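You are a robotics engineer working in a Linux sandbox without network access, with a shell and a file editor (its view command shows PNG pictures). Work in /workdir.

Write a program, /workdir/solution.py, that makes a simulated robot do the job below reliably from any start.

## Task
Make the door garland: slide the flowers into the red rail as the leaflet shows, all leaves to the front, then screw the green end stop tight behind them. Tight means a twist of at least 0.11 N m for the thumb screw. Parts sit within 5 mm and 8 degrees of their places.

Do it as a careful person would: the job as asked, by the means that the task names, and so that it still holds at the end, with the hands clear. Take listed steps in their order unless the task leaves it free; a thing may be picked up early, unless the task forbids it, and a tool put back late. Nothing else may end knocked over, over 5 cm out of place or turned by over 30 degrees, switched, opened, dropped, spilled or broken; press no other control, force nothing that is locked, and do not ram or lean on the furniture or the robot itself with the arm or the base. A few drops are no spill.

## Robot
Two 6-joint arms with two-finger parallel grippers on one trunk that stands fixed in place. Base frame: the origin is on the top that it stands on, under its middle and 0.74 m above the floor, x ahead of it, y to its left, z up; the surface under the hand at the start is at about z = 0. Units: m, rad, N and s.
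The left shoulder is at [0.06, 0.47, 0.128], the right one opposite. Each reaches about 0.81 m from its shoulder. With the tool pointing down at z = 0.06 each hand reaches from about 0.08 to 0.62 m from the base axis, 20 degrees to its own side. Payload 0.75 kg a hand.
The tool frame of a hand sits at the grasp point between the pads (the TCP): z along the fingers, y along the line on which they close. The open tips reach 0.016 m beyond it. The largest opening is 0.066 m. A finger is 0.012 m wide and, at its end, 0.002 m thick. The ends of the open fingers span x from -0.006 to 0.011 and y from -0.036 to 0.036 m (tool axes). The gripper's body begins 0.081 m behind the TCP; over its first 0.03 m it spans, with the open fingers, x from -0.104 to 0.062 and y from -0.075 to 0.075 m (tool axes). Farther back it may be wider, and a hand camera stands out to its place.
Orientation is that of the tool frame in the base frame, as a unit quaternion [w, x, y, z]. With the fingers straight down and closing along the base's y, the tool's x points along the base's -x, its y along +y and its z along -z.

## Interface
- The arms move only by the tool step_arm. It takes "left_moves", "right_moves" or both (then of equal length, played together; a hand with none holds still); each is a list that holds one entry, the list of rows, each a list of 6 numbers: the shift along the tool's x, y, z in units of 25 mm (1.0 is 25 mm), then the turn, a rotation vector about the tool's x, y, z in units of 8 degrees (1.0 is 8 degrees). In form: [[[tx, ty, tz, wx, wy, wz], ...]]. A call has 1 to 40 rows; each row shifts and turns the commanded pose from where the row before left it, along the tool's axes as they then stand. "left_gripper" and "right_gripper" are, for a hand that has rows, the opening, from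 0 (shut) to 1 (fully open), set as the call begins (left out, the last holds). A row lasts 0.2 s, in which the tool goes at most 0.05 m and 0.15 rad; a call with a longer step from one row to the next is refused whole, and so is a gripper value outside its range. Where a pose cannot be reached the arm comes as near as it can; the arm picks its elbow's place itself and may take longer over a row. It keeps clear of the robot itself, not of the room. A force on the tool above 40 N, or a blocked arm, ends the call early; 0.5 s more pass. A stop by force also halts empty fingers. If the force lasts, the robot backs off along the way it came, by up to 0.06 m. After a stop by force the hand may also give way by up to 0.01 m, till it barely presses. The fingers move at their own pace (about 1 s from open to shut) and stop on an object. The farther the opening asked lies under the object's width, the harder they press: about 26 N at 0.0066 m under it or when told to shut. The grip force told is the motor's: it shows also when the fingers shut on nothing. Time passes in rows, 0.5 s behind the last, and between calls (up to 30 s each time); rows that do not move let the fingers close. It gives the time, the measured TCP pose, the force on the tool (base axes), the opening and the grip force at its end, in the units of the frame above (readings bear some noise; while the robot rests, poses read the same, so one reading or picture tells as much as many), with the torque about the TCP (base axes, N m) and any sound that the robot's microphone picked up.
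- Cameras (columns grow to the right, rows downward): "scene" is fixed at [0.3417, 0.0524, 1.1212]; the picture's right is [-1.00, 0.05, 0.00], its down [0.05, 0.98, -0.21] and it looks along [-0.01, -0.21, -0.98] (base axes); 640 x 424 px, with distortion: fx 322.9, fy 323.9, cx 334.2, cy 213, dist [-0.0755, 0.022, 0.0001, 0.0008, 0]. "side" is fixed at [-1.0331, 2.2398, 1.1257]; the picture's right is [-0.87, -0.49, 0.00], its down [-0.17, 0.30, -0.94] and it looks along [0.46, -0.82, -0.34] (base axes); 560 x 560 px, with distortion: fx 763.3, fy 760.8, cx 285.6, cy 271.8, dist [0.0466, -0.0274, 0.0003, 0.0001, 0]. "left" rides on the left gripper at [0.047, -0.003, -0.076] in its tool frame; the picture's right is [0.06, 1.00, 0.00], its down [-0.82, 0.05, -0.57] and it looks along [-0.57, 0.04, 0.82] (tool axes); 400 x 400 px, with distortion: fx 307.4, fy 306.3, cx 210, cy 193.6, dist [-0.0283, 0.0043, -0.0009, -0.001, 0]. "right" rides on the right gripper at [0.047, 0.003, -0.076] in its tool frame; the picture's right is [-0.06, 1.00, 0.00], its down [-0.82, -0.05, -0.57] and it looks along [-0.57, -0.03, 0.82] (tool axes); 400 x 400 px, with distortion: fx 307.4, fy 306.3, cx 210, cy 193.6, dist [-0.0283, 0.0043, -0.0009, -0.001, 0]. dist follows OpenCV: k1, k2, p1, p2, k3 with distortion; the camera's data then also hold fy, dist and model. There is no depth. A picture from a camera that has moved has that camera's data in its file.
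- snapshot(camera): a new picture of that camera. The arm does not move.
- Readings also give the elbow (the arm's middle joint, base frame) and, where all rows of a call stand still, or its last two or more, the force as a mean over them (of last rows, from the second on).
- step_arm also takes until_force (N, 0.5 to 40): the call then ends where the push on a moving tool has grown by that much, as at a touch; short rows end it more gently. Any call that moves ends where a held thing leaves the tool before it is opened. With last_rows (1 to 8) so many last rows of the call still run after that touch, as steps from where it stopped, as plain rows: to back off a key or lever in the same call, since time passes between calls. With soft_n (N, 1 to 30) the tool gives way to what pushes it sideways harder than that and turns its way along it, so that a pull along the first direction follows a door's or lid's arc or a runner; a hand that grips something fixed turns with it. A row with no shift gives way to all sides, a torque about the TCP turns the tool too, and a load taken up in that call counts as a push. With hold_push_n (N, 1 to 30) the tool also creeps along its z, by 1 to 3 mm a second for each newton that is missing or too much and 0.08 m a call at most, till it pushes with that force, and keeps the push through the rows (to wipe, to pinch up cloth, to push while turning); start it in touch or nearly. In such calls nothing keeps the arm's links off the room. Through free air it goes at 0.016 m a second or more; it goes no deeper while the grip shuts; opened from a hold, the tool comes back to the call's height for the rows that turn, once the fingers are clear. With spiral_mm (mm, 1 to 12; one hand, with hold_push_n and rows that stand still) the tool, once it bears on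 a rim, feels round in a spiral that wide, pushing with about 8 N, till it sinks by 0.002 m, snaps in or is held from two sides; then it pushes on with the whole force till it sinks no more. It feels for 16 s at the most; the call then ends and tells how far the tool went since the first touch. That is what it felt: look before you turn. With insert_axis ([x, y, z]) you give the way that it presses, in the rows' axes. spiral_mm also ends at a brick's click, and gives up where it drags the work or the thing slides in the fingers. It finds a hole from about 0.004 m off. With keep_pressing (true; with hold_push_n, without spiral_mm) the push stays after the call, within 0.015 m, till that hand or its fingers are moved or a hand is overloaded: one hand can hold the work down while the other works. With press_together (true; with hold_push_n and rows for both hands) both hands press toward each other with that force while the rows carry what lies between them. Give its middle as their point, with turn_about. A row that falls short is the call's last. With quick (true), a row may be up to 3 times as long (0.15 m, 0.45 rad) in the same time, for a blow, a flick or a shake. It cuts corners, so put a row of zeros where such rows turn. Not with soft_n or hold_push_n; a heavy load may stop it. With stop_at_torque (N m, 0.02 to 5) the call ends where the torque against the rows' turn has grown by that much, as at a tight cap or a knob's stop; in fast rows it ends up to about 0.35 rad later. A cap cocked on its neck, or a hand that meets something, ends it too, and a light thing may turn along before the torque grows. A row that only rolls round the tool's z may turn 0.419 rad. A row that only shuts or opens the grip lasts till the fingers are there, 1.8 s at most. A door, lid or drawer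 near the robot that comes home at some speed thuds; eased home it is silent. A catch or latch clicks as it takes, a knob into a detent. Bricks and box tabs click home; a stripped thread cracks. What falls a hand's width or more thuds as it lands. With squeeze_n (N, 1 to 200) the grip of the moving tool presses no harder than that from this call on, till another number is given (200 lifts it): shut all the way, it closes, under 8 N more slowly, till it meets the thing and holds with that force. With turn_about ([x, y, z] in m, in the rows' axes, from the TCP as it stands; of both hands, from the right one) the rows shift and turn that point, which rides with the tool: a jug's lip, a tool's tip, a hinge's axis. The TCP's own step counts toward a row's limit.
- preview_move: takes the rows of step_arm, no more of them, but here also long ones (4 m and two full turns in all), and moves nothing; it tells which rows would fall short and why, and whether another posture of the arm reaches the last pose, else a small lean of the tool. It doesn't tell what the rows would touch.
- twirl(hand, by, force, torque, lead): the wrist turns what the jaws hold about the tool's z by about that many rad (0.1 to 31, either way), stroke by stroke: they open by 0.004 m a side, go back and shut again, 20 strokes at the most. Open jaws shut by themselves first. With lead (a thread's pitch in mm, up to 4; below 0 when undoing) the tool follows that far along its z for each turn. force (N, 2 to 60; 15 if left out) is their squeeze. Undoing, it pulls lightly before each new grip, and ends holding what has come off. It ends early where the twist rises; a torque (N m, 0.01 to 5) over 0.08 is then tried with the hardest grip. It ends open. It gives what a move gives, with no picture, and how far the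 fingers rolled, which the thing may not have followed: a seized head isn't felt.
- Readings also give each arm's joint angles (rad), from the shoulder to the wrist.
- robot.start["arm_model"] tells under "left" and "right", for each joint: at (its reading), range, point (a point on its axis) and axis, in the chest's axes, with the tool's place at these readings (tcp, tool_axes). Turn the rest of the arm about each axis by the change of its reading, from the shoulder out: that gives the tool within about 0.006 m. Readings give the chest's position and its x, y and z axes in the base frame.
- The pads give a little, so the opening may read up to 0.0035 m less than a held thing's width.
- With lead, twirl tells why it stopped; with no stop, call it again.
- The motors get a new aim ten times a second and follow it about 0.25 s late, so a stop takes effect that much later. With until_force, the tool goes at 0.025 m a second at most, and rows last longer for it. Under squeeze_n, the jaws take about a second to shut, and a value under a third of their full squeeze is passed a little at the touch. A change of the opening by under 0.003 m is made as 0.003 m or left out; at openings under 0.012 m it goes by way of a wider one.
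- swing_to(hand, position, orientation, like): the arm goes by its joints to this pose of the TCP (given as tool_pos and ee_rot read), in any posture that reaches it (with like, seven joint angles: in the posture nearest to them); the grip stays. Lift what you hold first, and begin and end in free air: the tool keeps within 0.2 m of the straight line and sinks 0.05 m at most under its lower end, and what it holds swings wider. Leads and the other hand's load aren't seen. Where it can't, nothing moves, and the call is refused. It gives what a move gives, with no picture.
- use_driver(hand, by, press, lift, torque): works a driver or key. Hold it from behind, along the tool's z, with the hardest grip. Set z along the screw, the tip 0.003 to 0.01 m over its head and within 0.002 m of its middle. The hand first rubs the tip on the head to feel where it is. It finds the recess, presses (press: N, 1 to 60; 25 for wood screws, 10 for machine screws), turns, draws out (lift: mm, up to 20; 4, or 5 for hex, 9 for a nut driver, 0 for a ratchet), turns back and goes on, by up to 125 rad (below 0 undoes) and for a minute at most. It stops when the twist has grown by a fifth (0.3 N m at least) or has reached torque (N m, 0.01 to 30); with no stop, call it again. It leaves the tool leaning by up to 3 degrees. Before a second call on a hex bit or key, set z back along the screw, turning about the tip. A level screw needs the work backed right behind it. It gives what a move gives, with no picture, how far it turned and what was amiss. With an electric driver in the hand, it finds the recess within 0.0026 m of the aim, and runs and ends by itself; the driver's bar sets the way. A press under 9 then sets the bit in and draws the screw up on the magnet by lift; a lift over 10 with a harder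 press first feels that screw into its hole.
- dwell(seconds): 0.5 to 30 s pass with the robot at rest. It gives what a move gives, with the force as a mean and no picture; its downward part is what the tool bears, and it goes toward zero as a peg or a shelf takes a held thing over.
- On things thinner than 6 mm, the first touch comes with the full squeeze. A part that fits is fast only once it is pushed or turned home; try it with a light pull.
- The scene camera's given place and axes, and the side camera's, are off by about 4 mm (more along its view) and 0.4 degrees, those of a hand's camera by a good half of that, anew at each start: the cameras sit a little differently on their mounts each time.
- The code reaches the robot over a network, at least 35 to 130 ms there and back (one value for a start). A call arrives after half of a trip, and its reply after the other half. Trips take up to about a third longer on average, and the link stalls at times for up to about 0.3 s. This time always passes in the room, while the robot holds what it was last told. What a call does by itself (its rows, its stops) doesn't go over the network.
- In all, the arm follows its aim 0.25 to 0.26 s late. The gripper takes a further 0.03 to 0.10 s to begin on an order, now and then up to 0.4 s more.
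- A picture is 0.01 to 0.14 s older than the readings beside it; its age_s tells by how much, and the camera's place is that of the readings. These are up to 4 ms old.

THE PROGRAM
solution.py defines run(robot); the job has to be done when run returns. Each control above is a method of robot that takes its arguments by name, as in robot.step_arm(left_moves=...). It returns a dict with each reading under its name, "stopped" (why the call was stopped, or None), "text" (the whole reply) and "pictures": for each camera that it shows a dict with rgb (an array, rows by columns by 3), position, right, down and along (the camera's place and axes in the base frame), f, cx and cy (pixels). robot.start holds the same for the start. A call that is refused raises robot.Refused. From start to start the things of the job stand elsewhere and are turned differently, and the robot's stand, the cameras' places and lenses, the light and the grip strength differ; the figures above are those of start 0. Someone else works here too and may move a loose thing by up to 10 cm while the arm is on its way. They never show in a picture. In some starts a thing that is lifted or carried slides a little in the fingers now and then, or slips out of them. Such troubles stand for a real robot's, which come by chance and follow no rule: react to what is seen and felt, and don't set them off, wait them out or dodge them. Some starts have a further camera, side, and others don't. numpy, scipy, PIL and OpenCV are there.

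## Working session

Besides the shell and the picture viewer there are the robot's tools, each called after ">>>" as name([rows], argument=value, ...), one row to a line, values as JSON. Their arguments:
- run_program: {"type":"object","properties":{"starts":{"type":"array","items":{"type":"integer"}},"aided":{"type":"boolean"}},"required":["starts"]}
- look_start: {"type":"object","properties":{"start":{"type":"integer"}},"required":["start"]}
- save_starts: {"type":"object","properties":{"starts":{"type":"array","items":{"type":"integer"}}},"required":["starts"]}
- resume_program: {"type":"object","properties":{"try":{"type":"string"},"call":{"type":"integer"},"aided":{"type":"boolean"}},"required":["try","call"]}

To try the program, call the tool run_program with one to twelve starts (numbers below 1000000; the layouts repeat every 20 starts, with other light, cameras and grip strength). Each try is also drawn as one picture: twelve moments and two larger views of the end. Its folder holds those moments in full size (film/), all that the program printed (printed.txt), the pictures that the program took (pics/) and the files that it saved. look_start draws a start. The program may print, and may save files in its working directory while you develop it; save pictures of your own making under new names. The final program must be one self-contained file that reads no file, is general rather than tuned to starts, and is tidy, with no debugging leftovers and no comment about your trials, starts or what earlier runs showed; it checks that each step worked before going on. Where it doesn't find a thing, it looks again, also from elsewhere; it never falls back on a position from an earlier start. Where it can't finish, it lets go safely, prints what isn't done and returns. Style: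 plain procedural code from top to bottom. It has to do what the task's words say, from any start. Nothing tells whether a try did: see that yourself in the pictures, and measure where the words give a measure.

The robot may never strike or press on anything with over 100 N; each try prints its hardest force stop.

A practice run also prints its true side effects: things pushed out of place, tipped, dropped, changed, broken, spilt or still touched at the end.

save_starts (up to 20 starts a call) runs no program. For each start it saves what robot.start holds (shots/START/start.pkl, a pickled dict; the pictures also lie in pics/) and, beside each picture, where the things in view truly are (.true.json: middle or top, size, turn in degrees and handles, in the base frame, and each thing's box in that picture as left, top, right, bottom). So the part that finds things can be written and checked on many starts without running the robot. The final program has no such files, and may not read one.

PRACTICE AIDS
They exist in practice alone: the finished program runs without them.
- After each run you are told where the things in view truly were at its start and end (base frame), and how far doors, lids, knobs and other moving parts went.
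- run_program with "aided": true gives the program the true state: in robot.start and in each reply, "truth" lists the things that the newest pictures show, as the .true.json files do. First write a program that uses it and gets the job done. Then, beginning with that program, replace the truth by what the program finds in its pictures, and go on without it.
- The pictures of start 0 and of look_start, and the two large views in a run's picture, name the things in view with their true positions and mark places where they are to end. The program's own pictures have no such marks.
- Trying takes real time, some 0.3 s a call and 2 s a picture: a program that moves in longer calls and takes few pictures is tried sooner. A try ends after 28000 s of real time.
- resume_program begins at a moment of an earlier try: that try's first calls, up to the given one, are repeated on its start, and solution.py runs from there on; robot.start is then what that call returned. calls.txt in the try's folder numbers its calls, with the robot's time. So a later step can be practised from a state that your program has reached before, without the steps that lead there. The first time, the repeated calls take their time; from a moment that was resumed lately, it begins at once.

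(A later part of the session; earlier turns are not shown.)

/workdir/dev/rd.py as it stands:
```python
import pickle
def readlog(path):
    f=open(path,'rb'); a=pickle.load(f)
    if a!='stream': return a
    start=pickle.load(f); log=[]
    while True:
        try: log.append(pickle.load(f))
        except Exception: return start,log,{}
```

```bash
cd /workdir && for d in runs/018_start*; do echo "== $d"; cat $d/printed.txt | head -10; done; python dev/lv.py 018_start50 text 117 145 | cut -c1-260
```

```text
== runs/018_start41
The garland is made and its screw is tight.
== runs/018_start42
Looking again, since a thing is no longer where it was
The garland is made and its screw is tight.
== runs/018_start43
The garland is made and its screw is tight.
== runs/018_start44
Looking again, since a thing is no longer where it was
The garland is made and its screw is tight.
== runs/018_start45
Looking again, since a thing is no longer where it was
The garland is made and its screw is tight.
== runs/018_start46
The garland is made and its screw is tight.
== runs/018_start47
The garland is made and its screw is tight.
== runs/018_start48
The garland is made and its screw is tight.
== runs/018_start49
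Looking again, since a thing is no longer where it was
The garland is made and its screw is tight.
== runs/018_start50
Looking again, since a thing is no longer where it was
Looking again, since a flower did not slide along the rail
The garland is made and its screw is tight.
== runs/018_start51
The garland is made and its screw is tight.
== runs/018_start52
Looking again, since a thing is no longer where it was
The garland is made and its screw is tight.
117 snap scene
   # board {'far': 0.0002, 'found': 0.9005}
   # take {'hand': 'right', 'kind': 7, 'at': [0.313, -0.4, -0.0], 'tilt': 0, 'b': 0, 'w': 0.031, 'to': [0.318, -0.158, 0.018]}
118 step r 20 gripper=1.0 [0.3095, -0.3971, 0.0777] 0.066 0.1 [0.0, 0.9, 7.0]  
119 snap right
120 step r 3 gripper=0.773 [0.3158, -0.3976, 0.0479] 0.0513 0.1 [1.5, 1.4, 7.8]  
121 step r 2 [0.3146, -0.3981, 0.0434] 0.0513 0.1 [1.0, -0.5, 7.7]  
   # settle {'calls': 1, 'miss': [-0.4, 0.2, 0.5, 0.3, -0.6, 0.3]}
122 step r 2 [0.3139, -0.3975, 0.0345] 0.0513 0.1 [0.8, 1.4, 7.7]  
123 step r 2 [0.3143, -0.3987, 0.0315] 0.0513 0.0 [0.7, -0.6, 8.0]  
124 step r 2 [0.3139, -0.398, 0.0305] 0.0513 0.0 [-3.9, 0.8, 4.4]  
125 step r 2 [0.3131, -0.3983, 0.0313] 0.0513 0.0 [10.1, 2.4, -4.2]  
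126 step r 2 [0.3136, -0.3983, 0.0319] 0.0513 0.0 [6.5, 1.9, -7.8]  
   # settle {'calls': 4, 'miss': [0.5, 0.1, 0.1, -0.1, -0.2, -0.2]}
127 step r 8 gripper=0.0 ueeze_n=3 [0.3137, -0.3982, 0.0325] 0.0296 1.1 [7.6, 2.7, 0.9]  
128 step r 3 [0.3113, -0.3987, 0.0516] 0.0296 1.0 [0.4, -1.3, -10.5]  
129 step r 26 [0.3123, -0.1566, 0.0739] 0.0289 1.8 [2.3, 1.7, 6.2]  
130 snap right
   # load {'q': 0.9941, 'change': [-0.1, -0.4, 2.6, -0.9, -0.8, 3.5]}
   # rail {'found': 0.9804, 'at': [0.0002, -0.0001, 0.0, 0.0, -0.0, 0.0004]}
131 step r 3 [0.3156, -0.1564, 0.0663] 0.0289 1.3 [-0.4, 1.1, 6.9]  
   # settle {'calls': 0, 'miss': [0.2, -0.5, -2.8, 0.0, 0.0, 0.3]}
132 snap right
   # load {'q': 0.9583, 'change': [-0.2, -0.0, 0.2, -0.1, 0.3, -0.4]}
   # rail {'found': 0.9626, 'at': [0.0001, -0.0, 0.0, -0.0, -0.0, 0.0004]}
133 step r 3 [0.3161, -0.157, 0.06] 0.0289 1.0 [0.6, 2.6, 6.5]  
   # settle {'calls': 0, 'miss': [-0.2, 0.3, -1.9, -0.1, -0.1, -0.2]}
134 step r 3 [0.3165, -0.1569, 0.053] 0.0289 1.4 [1.8, 1.4, 6.2]  
135 step r 4 gripper=0.773 [0.3163, -0.1571, 0.0523] 0.0507 0.1 [0.5, -0.9, 4.6]  
136 step r 4 [0.3166, -0.1578, 0.0796] 0.0507 0.1 [0.0, 0.7, -8.8]  
137 step r 3 gripper=1.0 [0.3173, -0.1579, 0.0983] 0.066 0.0 [-0.7, 1.4, -9.5]  
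138 snap right
   # rail {'found': 0.9259, 'at': [0.0002, -0.0001, -0.0, 0.0, 0.0, 0.0001]}
139 snap scene
   # board {'far': 0.0001, 'found': 0.9276}
   # SETBACK {'why': 'a thing is no longer where it was'}
140 step r 3 gripper=1.0 [0.3173, -0.1579, 0.0983] 0.066 0.0 [0.3, -0.4, -9.2]  
141 step r 5 [0.3183, -0.1579, 0.1237] 0.066 0.1 [0.1, 1.9, -9.3]  
142 snap scene
   # board {'far': 0.0002, 'found': 0.9095}
143 step r 24 [0.196, -0.3553, 0.2603] 0.066 0.1 [2.2, 4.0, -6.8]  
144 step l 8 gripper=1.0 [0.183, 0.288, 0.2583] 0.066 0.1 [-5.6, 7.9, -7.0]  
145 snap left
```

```bash
cd /workdir && cat src/80_job.py
```

```text
# ---------------------------------------------------------------- the job

TWIST = 0.2  # N m, with a margin over the 0.11 that counts as tight


def rail_in(view):
    """The rail's frame as a picture shows it; the rail has a little play in its blocks."""
    others = placed_models(S["loose"] + S["fixed"] + load_in(view)) + [(BOARD_PARTS[2:], S["board"])]
    spread = [0.001, 0.001, 0.0003, 0.001, 0.001, 0.004]
    pose, found, _ = fit([view], RAIL_PARTS, S["board"], spread, reaches=(5, 3, 3), spacing=3, others=others)
    LOG('rail', found=found, at=step_between(S["board"], pose, np.zeros(3)))
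    return pose if found > 0.4 else S["rail"]


def bay_poses(kind):
    """The poses of a thing, in the rail's frame, at which it is to be let go."""
    if kind == GOLD:
        return [frame([0, 0, RAIL_FLOOR], turn(yaw * DEG * Z)) for yaw in ALL_ROUND]
    place = [0, -0.0005 if kind == GREEN else 0.002, RAIL_FLOOR]
    return [frame(place, turn(yaw * Z)) for yaw in ([0, math.pi] if kind in (WHITE, GREEN) else [0])]


def stands_in_rail(thing, first, last):
    """Whether a flower or the stop stands square on the rail's floor, between two places along it."""
    pose = inverse(S["rail"]) @ thing["pose"]
    x, y, z = pose[:3, 3]
    square = abs(pose[0, 0]) if thing["kind"] in (WHITE, GREEN) else pose[0, 0]
    return (first < y < last and abs(x) < 0.002 and abs(z - RAIL_FLOOR) < 0.0025
            and square > math.cos(5 * DEG) and tilt_of(pose) < 5 * DEG)


def is_seated(thing):
    """Whether a flower stands in the rail, the stop over the screw hole, or the screw in the stop."""
    if thing["kind"] == GOLD:
        x, y, z = apply(inverse(S["rail"]), thing["pose"][:3, 3])
        upright = tilt_of(thing["pose"]) < 10 * DEG
        return upright and math.hypot(x, y) < 0.004 and z < RAIL_FLOOR + 0.006 and not thing.get("spins idly")
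    return stands_in_rail(thing, -0.0035, 0.0035) if thing["kind"] == GREEN else stands_in_rail(thing, -0.005, 0.36)


def hover_over_bay(goal, height):
    """Holds the load over its place till it sits still in the fingers. Returns the tool's pose for that place,
    or None if the load has turned so far that the hand would not fit there."""
    held = S["held"]
    travel("right", shifted(S["board"] @ goal @ inverse(held["hold"]), (height + 0.014) * Z))
    for attempt in range(3):
        before = held["hold"]
        S["rail"] = rail_in(look_at_load("right"))
        change = step_between(before, held["hold"], np.zeros(3))
        pose = S["rail"] @ goal @ inverse(held["hold"])
        if visit("right", pose, held["width"], S["loose"] + S["fixed"])[0] == math.inf:
            return None
        if attempt and np.linalg.norm(change[:3]) < 0.001 and np.linalg.norm(change[3:]) < 2 * DEG:
            break
        go("right", [shifted(pose, (height + 0.003) * Z)], 0.05)
        settle("right", shifted(pose, height * Z), held["hold"][:3, 3], 0.0008, 3, Z)
    return pose


def find_stop(view):
    """Finds the end stop anew in the open end. If it has been upset, it has to be set in again."""
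    stop, others = S["fixed"][-1], S["loose"] + S["fixed"][:-1] + load_in(view)
    free_pixels(view, others)
    if overlap([view], KINDS[GREEN]["parts"], stop["pose"])[1] < 200:
        return stop
    guesses = [stop["pose"]] + [S["rail"] @ frame([0, y * MM, RAIL_FLOOR]) for y in (2, -2, -6, -10)]
    fits = [judged([view], GREEN, guess, placed_models(others)) for guess in guesses]
    seen = max(fits, key=lambda thing: thing["quality"])
    LOG('stop', q=seen["quality"], gain=seen["gain"], at=(inverse(S["rail"]) @ seen["pose"])[:3, 3], tilt=tilt_of(seen["pose"]))
    if seen["quality"] < 0.5 or not stands_in_rail(seen, -0.012, 0.005):
        S["fixed"].pop()
        raise Setback("the end stop is out of its place")
    stop.update(seen)
    return stop


def lower_screw(goal):
    """Feels the held screw into the stop's hole and sets it on the thread; tells whether it went in.
    Where the tip lands on the stop instead, its height is known, and so its place along the line of sight."""
    held = S["held"]
    axes, tip = (S["rail"] @ goal @ inverse(held["hold"]))[:3, :3], held["hold"][:3, 3]

    def tip_at(place):
        return frame(place - axes @ tip, axes)

    def lower_to(height):
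        return move("right", [shifted(tool("right"), (height - apply(tool("right"), tip)[2]) * Z)], 0.03)

    view = look("right")
    for _ in range(8):
        mouth = apply(find_stop(view)["pose"], STOP_HEIGHT * Z)
        go("right", [tip_at(mouth + 0.004 * Z)], 0.03)
        settle("right", tip_at(mouth + 0.002 * Z), tip, 0.0004, 6, Z)
        stopped = lower_to(mouth[2] - 0.004)
        view = look("right")
        depth = mouth[2] - apply(view["tool"], tip)[2]
        LOG('touch', depth=depth, off=apply(view["tool"], tip) - mouth)
        if depth > 0.0024 and not stopped:
            thread = apply(S["rail"], RAIL_FLOOR * Z)
            go("right", [tip_at(thread + 0.006 * Z)], 0.03)
            settle("right", tip_at(thread + 0.004 * Z), tip, 0.0005, 4, Z)
            for _ in range(3):
                if apply(tool("right"), tip)[2] > thread[2] + 0.0002:
                    lower_to(thread[2] - 0.001)
            return True
        landed = on_level(view, seen_at(view, apply(view["tool"], tip)), mouth[2])
        tip = (tip + apply(inverse(view["tool"]), landed)) / 2
        go("right", [shifted(tool("right"), 0.012 * Z)], 0.04)
        before = held["hold"]
        view = look_at_load("right")
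        if np.linalg.norm(held["hold"][:3, 3] - before[:3, 3]) > 0.0015:
            axes, tip = (S["rail"] @ goal @ inverse(held["hold"]))[:3, :3], held["hold"][:3, 3]
    return False


def seat(plan):
    """Takes the held thing to the open end of the rail and sets it in."""
    held, goal = S["held"], inverse(S["board"]) @ plan["goal"]
    pose = hover_over_bay(goal, 0.024 if held["kind"] == GOLD else 0.011)
    if pose is None:
        return put_down("right")
    if held["kind"] == GOLD:
        expect(lower_screw(goal), "the screw did not go into its hole")
        held["thing"]["spins idly"] = False
    else:
        go("right", [shifted(pose, 0.007 * Z)], 0.03)
        settle("right", shifted(pose, 0.0055 * Z), held["hold"][:3, 3], tries=4, slack=Z)
        go("right", [shifted(pose, 0.0005 * Z)], 0.03)
    S["rail"] = rail_in(let_go("right"))


def board_moved(pose):
    return max(math.dist(apply(pose, corner), apply(S["board"], corner)) for corner in BOARD_PARTS[0]["points"])


def watch_board():
    """Takes an overview. The board lies loose: if it has been shifted, the rail has gone with it,
    and the arms have to find their bearings anew."""
    view = overview()
    pose, found = fit_board(view, S["board"])
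    LOG('board', far=board_moved(pose), found=found)
    if found > 0.5 and board_moved(pose) < 0.003:
        return view
    for hand in HANDS:
        park(hand)
    view = overview()
    pose = find_board(view)
    expect(pose is not None, "the board is not to be seen")
    LOG('board2', far=board_moved(pose))
    if board_moved(pose) > 0.003:
        shift = pose @ inverse(S["board"])
        for thing in S["fixed"]:
            thing["pose"] = shift @ thing["pose"]
        S.update(board=pose, rail=shift @ S["rail"], stale=True)
        forget_sightings()
    return view


def next_step(kind):
    """Does one step towards having a thing of this kind in the open end; returns the thing once it is there."""
    view = watch_board()
    if S["stale"]:
        survey()
    else:
        check_places(view)
    mine = [thing for thing in S["loose"] if thing["kind"] == kind]
    expect(mine, f"no {KINDS[kind]['name']} was found")
    seated = [thing for thing in mine if is_under_lips(thing)] + [thing for thing in mine if is_seated(thing)]
    blocking = [thing for thing in S["loose"] if in_lane(thing["kind"], thing["pose"]) and not is_under_lips(thing)]
    goals = [S["board"] @ pose for pose in bay_poses(kind)]

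    def effort(thing):
        cost, plan = plan_delivery(thing, goals)
        far = math.dist(thing["pose"][:3, 3], shoulder("right"))
        return cost + 5 * far + 3 * tilt_of(thing["pose"]) - 20 * any(thing is other for other in blocking), plan, thing

    _, plan, thing = (0, None, seated[0]) if seated else min(map(effort, mine), key=lambda entry: entry[0])
    blocking = [other for other in blocking if other is not thing]
    if blocking:
        relay(blocking[0])
    elif seated:
        return thing
    elif not plan:
        relay(thing)
    elif take(plan):
        seat(plan)
    return None


def pusher_at(thing, y):
    """The pose of the nearly shut fingers behind a flower at this place along the rail."""
    pitch = -20 - 125 * max(0.0, y - 0.15)
    behind = 0.014 if thing["kind"] == WHITE else 0.0155
    return S["rail"] @ frame([0, y - behind, 0.028], down(90 * DEG, pitch * DEG)) @ frame([0.0016, 0, -TIP])


def push(thing, y, end):
    """Pushes a flower along the rail from y to end, draws back and looks where it has got to."""
    set_grip("right", 0.004, rest=0)
    start = pusher_at(thing, y - 0.012)
    travel("right", shifted(start, 0.02 * Z))
    go("right", [start], 0.05)
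    settle("right", pusher_at(thing, y - 0.008), (0, 0, TIP), 0.001, 3, S["rail"][:3, 1])
    if end - y > 0.02:
        steps = np.linspace(y, end - 0.012, 2 + int((end - y) / 0.05))[1:]
        go("right", [pusher_at(thing, step) for step in steps], 0.06)
    go("right", [pusher_at(thing, end - 0.003)], 0.03)
    settle("right", pusher_at(thing, end), (0, 0, TIP), 0.0012, 2)
    go("right", [shifted(pusher_at(thing, end - back), up * Z) for back, up in ((0.012, 0.005), (0.02, 0.035))], 0.08)
    set_grip("right", FULL_OPENING, rest=0)
    for back, up in ((0.02, 0.055), (0.05, 0.09)):
        go("right", [shifted(pusher_at(thing, end - back), up * Z)], 0.03)
        view = look("right")
        S["rail"] = rail_in(view)
        seen = flower_in_rail([view], thing["kind"], max(y - 0.005, end - 0.06))
        if seen:
            return thing.update(seen)
    raise Setback("a flower did not slide along the rail")


def slide_home(thing):
    """Slides a flower under the lips and then as far as it goes; tells whether it got there."""
    end, more = next_place(), 0.0
    for _ in range(5):
        y = apply(inverse(S["rail"]), thing["pose"][:3, 3])[1]
        if y > end - 0.0015 - more:
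            return True
        if y < 0.025 and end > 0.05:
            push(thing, y, 0.04)
        else:
            push(thing, y, end + more)
            more += 0.0007
    return False


def tighten(screw):
    """Turns the screw down stroke by stroke; tells whether it got tight. Fingers that slip round the knob would
    drag the light rail along, so they grip as hard as they can and a stroke ends where the twist is reached."""
    spot = apply(S["rail"], (RAIL_FLOOR + 0.032 + TIP) * Z)
    roll = readings_for("right", frame(spot, down(90 * DEG)))[5]
    pose = frame(spot, down(90 * DEG + roll + 2.6))
    set_grip("right", 0.038, rest=0)
    travel("right", backed(pose, HOVER))
    arrive("right", pose, -Z, (0, 0, TIP))
    for _ in range(18):
        set_grip("right", 0, rest=5, squeeze_n=200)
        expect(abs(opening("right") - 0.0244) < 0.003, "the fingers missed the screw's knob")
        q = read_joints("right")
        stroke = [q + [0, 0, 0, 0, 0, 0.06 * row] for row in range(1, 39)]
        stopped = follow("right", stroke, touching=True, stop_at_torque=TWIST)
        tight = stopped and read_joints("right")[5] - q[5] < 0.3
        set_grip("right", 0.036, rest=3)
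        expect(not stopped or "torque grew" in stopped, f"the right arm was stopped: {stopped}")
        if tight:
            break
        if read_joints("right")[5] > 0.3:
            go("right", [pose], 0.16)
        settle("right", frame(spot, tool("right")[:3, :3]), (0, 0, TIP), tries=4)
    go("right", [backed(tool("right"), HOVER)], 0.05)
    screw["spins idly"] = not tight
    return tight


def make_garland():
    """Gets one part after the other into its place for good, with a limited number of goes at each."""
    goes = [16] * len(STEPS) + [0]
    while goes[len(S["fixed"])]:
        goes[len(S["fixed"])] -= 1
        kind = STEPS[len(S["fixed"])]
        try:
            thing = next_step(kind)
            if thing and (kind == GREEN or (tighten(thing) if kind == GOLD else slide_home(thing))):
                S["loose"] = [other for other in S["loose"] if other is not thing]
                S["fixed"].append(thing)
        except (Setback, S["robot"].Refused) as trouble:
            print("Looking again, since", trouble)
            recover()


def find_the_work():
    for hand in HANDS:
        move(hand, [PARK[hand]], 0.22)
    for _ in range(3):
        view = overview()
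        S["board"] = S["rail"] = find_board(view)
        if S["board"] is not None:
            S["leaflet"] = find_leaflet(view)
            return True
    return False


def run(robot):
    start_arms(robot)
    start_cameras()
    S.update(loose=[], fixed=[], tried=[], held=None, stale=True, surveys=0, clutter=np.zeros(FIELD_SIZE[::-1]))
    if not find_the_work():
        print("Not done: the board with the rail was not found.")
        return
    make_garland()
    for hand in HANDS:
        move(hand, route(hand, PARK[hand], 0.2) or [lifted(tool(hand))], 0.2)
    left = [KINDS[kind]["name"] for kind in STEPS[len(S["fixed"]):]]
    print("Not done: " + ", ".join(left) if left else "The garland is made and its screw is tight.")
```

```bash
cd /workdir && python dev/lv.py 018_start50 text 168 262 | cut -c1-220 | grep -v settle
```

```text
168 snap right
169 step r 7 [0.2623, -0.1449, 0.1977] 0.066 0.0 [-8.4, -13.2, -3.6]  
170 snap right
   # inrail {'q': 0.1689, 'gain': 5287.4465, 'found': 0.0689, 'at': [-0.0002, 0.0137, 0.006], 'end': 0.269}
   # standing {'gain': 1496.8425, 'area': 1864.5272}
   # take {'hand': 'right', 'kind': 2, 'at': [0.263, -0.189, 0.012], 'tilt': 0, 'b': 10, 'w': 0.0198, 'to': [0.28, -0.24, 0.012]}
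171 step r 36 gripper=1.0 [0.2685, -0.1951, 0.0798] 0.066 0.1 [0.8, 1.6, 6.1]  
172 snap right
173 step r 3 gripper=0.482 [0.2644, -0.1907, 0.0505] 0.05 0.1 [2.1, -0.2, 6.2]  
174 step r 3 [0.2661, -0.1869, 0.0428] 0.0326 0.3 [2.6, -1.0, 11.7]  
175 step r 2 [0.262, -0.1891, 0.0324] 0.032 0.1 [0.9, 0.6, 5.0]  
176 step r 2 [0.2631, -0.189, 0.0351] 0.032 0.0 [8.7, 8.4, -3.6]  
177 step r 2 [0.2632, -0.1891, 0.035] 0.032 0.0 [7.2, 6.4, -4.7]  
178 step r 2 [0.2641, -0.1883, 0.0351] 0.032 0.1 [8.9, 9.0, -5.0]  
179 step r 2 [0.263, -0.1889, 0.0352] 0.032 0.1 [5.4, 6.6, -6.3]  
180 step r 8 gripper=0.0 ueeze_n=20 [0.2628, -0.1887, 0.0356] 0.0194 19.1 [8.2, 9.2, 0.5]  
181 step r 4 [0.2621, -0.1896, 0.0542] 0.0194 19.0 [0.2, -0.8, -10.3]  
182 step r 8 [0.2794, -0.2408, 0.06] 0.0194 19.2 [0.3, 0.9, 6.4]  
183 snap right
   # load {'q': 0.87, 'change': [5.1, -0.1, 2.3, 0.2, 1.5, 0.2]}
184 step r 2 [0.2834, -0.2441, 0.0547] 0.0194 18.8 [1.4, 0.5, 6.0]  
185 step r 2 [0.2829, -0.2454, 0.051] 0.0194 19.4 [-2.2, -2.7, 3.5]  
186 step r 2 [0.2832, -0.2451, 0.0417] 0.0194 18.7 [1.3, 2.1, 7.4]  
187 step r 2 [0.283, -0.2446, 0.0381] 0.0194 18.8 [-0.1, 1.3, 6.6]  
188 step r 4 gripper=0.603 [0.283, -0.2446, 0.0381] 0.0394 0.1 [-1.1, 1.0, 5.0]  
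189 step r 4 [0.2851, -0.2466, 0.0635] 0.0394 0.1 [0.9, 0.6, -9.5]  
190 step r 3 gripper=1.0 [0.2864, -0.2497, 0.0833] 0.066 0.0 [1.1, 1.8, -9.9]  
191 snap right
192 snap scene
   # board {'far': 0.0002, 'found': 0.9005}
193 step r 31 gripper=0.061 [0.3172, -0.192, 0.0761] 0.0054 0.1 [1.7, 0.5, 6.5]  
194 step r 4 [0.3199, -0.1904, 0.0563] 0.0054 0.0 [2.5, 0.3, 5.9]  
195 step r 2 [0.3191, -0.1895, 0.0555] 0.0054 0.0 [2.4, -1.4, 6.0]  
196 step r 5 [0.3181, -0.1525, 0.0556] 0.0054 0.1 [-8.0, -8.9, -0.5]  
197 step r 3 [0.3189, -0.1437, 0.0559] 0.0054 0.0 [-8.7, -9.9, -0.2]  
198 step r 2 [0.3187, -0.1403, 0.0563] 0.0054 0.0 [-5.0, -6.6, 1.7]  
199 step r 4 [0.3169, -0.1611, 0.0915] 0.0054 0.1 [0.5, 1.8, -10.8]  
200 step r 5 gripper=1.0 [0.3172, -0.1597, 0.1108] 0.066 0.1 [1.7, 1.1, -10.0]  
201 snap right
   # rail {'found': 0.9023, 'at': [-0.0004, 0.0001, -0.0, -0.0, -0.0, -0.0005]}
   # inrail {'q': -0.8426, 'gain': -772.0366, 'found': 0.0735, 'at': [0.0, 0.2728, 0.006], 'end': 0.269}
202 step r 9 [0.3156, -0.1895, 0.1478] 0.066 0.0 [0.6, 1.8, -9.6]  
203 snap right
   # rail {'found': 0.9065, 'at': [-0.0004, 0.0, -0.0, -0.0, -0.0, -0.0007]}
   # inrail {'q': -0.8355, 'gain': -828.9155, 'found': 0.1017, 'at': [0.0, 0.2731, 0.006], 'end': 0.269}
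204 step r 3 gripper=1.0 [0.3156, -0.1895, 0.1478] 0.066 0.1 [0.4, 1.4, -8.8]  
205 step r 5 [0.3162, -0.1978, 0.1723] 0.066 0.1 [1.0, 2.1, -8.6]  
206 snap scene
   # board {'far': 0.0002, 'found': 0.8914}
207 step r 18 [0.192, -0.3535, 0.2586] 0.066 0.0 [0.7, 2.6, -8.1]  
208 step l 7 gripper=1.0 [0.2076, 0.2379, 0.2566] 0.066 0.0 [-3.7, 7.0, -6.1]  
209 snap left
210 step l 34 [0.4568, 0.2559, 0.2899] 0.066 0.1 [-12.5, 9.1, -8.4]  
211 snap left
212 step l 8 [0.4134, 0.084, 0.2879] 0.066 0.1 [-9.1, 16.2, -10.4]  
213 snap left
214 step l 10 [0.1747, 0.0672, 0.2694] 0.066 0.0 [2.9, -17.0, 6.1]  
215 snap left
216 step l 21 [0.3068, 0.1665, 0.1996] 0.066 0.1 [-9.7, 13.3, -8.1]  
217 snap left
218 step l 21 [0.2051, 0.3585, 0.2591] 0.066 0.0 [8.4, -6.5, 3.9]  
219 step r 9 gripper=1.0 [0.1968, -0.3049, 0.2567] 0.066 0.0 [-7.6, -7.0, -5.7]  
220 snap right
221 step r 10 [0.3294, -0.4306, 0.2588] 0.066 0.1 [-11.7, 1.4, -8.8]  
222 snap right
223 step r 38 [0.4492, -0.4094, 0.2892] 0.066 0.1 [-9.3, -3.9, -3.6]  
224 snap right
225 step r 9 [0.4164, -0.2477, 0.2866] 0.066 0.2 [-8.4, -11.1, -9.1]  
226 snap right
227 step r 7 [0.3991, -0.098, 0.2846] 0.066 0.0 [-10.1, -19.2, -11.6]  
228 snap right
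229 step r 9 [0.1657, -0.0747, 0.2678] 0.066 0.1 [1.8, 19.2, 6.7]  
230 snap right
231 step r 23 [0.1563, -0.1918, 0.2395] 0.066 0.0 [4.7, 13.6, 4.7]  
232 snap right
233 step r 7 [0.2873, -0.1938, 0.1978] 0.066 0.0 [-9.3, -10.6, -5.4]  
234 snap right
   # inrail {'q': -0.969, 'gain': -15523.3529, 'found': 0.0116, 'at': [0.0, 0.0143, 0.006], 'end': 0.269}
   # standing {'gain': 1875.1643, 'area': 2411.3401}
   # take {'hand': 'right', 'kind': 7, 'at': [0.343, -0.208, 0.03], 'tilt': 95, 'b': -60, 'w': 0.031, 'to': [0.43, -0.24, 0.012]}
235 step r 26 gripper=1.0 [0.2775, -0.2035, 0.0702] 0.066 0.0 [0.7, 0.8, 6.5]  
236 snap right
237 step r 3 gripper=0.652 [0.2937, -0.2036, 0.042] 0.0428 0.0 [0.8, 2.0, 6.2]  
238 step r 3 [0.3015, -0.2041, 0.0335] 0.0428 0.0 [-5.7, -10.5, 4.1]  
239 step r 2 [0.3039, -0.2037, 0.0319] 0.0428 0.1 [-5.4, -7.7, 4.8]  
240 step r 2 [0.3041, -0.2034, 0.0319] 0.0428 0.1 [-3.3, -3.4, 3.8]  
241 step r 2 [0.3024, -0.2045, 0.0306] 0.0428 0.0 [-4.8, -6.8, 3.9]  
242 step r 2 [0.3032, -0.2037, 0.0309] 0.0428 0.0 [-3.8, -7.1, 4.8]  
243 step r 8 gripper=0.0 ueeze_n=3 [0.3044, -0.2034, 0.0314] 0.0275 2.5 [-3.0, -4.1, 5.0]  
244 step r 4 [0.305, -0.2026, 0.0507] 0.0275 2.3 [0.4, -0.1, -10.4]  
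245 step r 26 [0.4351, -0.2459, 0.0619] 0.0275 1.8 [4.1, 1.4, 5.1]  
246 snap right
   # load {'q': 0.4228, 'change': [0.1, -0.1, 0.9, 0.7, -2.5, 0.6]}
247 step r 2 [0.4353, -0.2454, 0.0556] 0.0275 1.8 [14.4, 2.7, -4.9]  
248 step r 2 [0.4357, -0.2452, 0.055] 0.0275 2.7 [12.2, 1.8, -5.6]  
249 step r 3 [0.4366, -0.2446, 0.0418] 0.0275 1.5 [-5.2, -1.2, 4.8]  
250 step r 2 [0.4363, -0.2453, 0.0391] 0.0275 2.1 [-9.2, -1.9, 4.5]  
251 step r 4 gripper=0.773 [0.437, -0.2449, 0.0387] 0.0507 0.0 [4.7, 0.7, 2.8]  
252 step r 4 [0.4558, -0.2561, 0.0552] 0.0507 0.1 [-21.0, -3.3, 1.6]  
253 step r 3 gripper=1.0 [0.4673, -0.2673, 0.0623] 0.0656 0.0 [-20.9, -3.5, 1.7]  
254 snap right
255 step r 34 gripper=1.0 [0.3938, -0.2604, 0.1159] 0.0656 0.0 [13.0, 6.9, -1.2]  
256 snap right
257 step r 18 [0.4312, -0.2593, 0.118] 0.0656 0.1 [-14.3, -6.4, -2.8]  
258 snap right
259 step r 27 [0.4118, -0.2267, 0.1188] 0.0656 0.1 [-11.6, -8.0, -2.9]  
260 snap right
261 snap scene
   # board {'far': 0.0004, 'found': 0.8643}
   # take {'hand': 'right', 'kind': 7, 'at': [0.428, -0.246, 0.012], 'tilt': 0, 'b': 0, 'w': 0.031, 'to': [0.318, -0.158, 0.018]}
262 step r 4 gripper=1.0 [0.4298, -0.2451, 0.0897] 0.0656 0.0 [0.6, 1.5, 6.0]  
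```

```bash
cd /workdir && python dev/lv.py 018_start50 pics 138 170 172 183 191 192 201 203 206
```

```text
[138, 170, 172, 183, 191, 192, 201, 203, 206]
```

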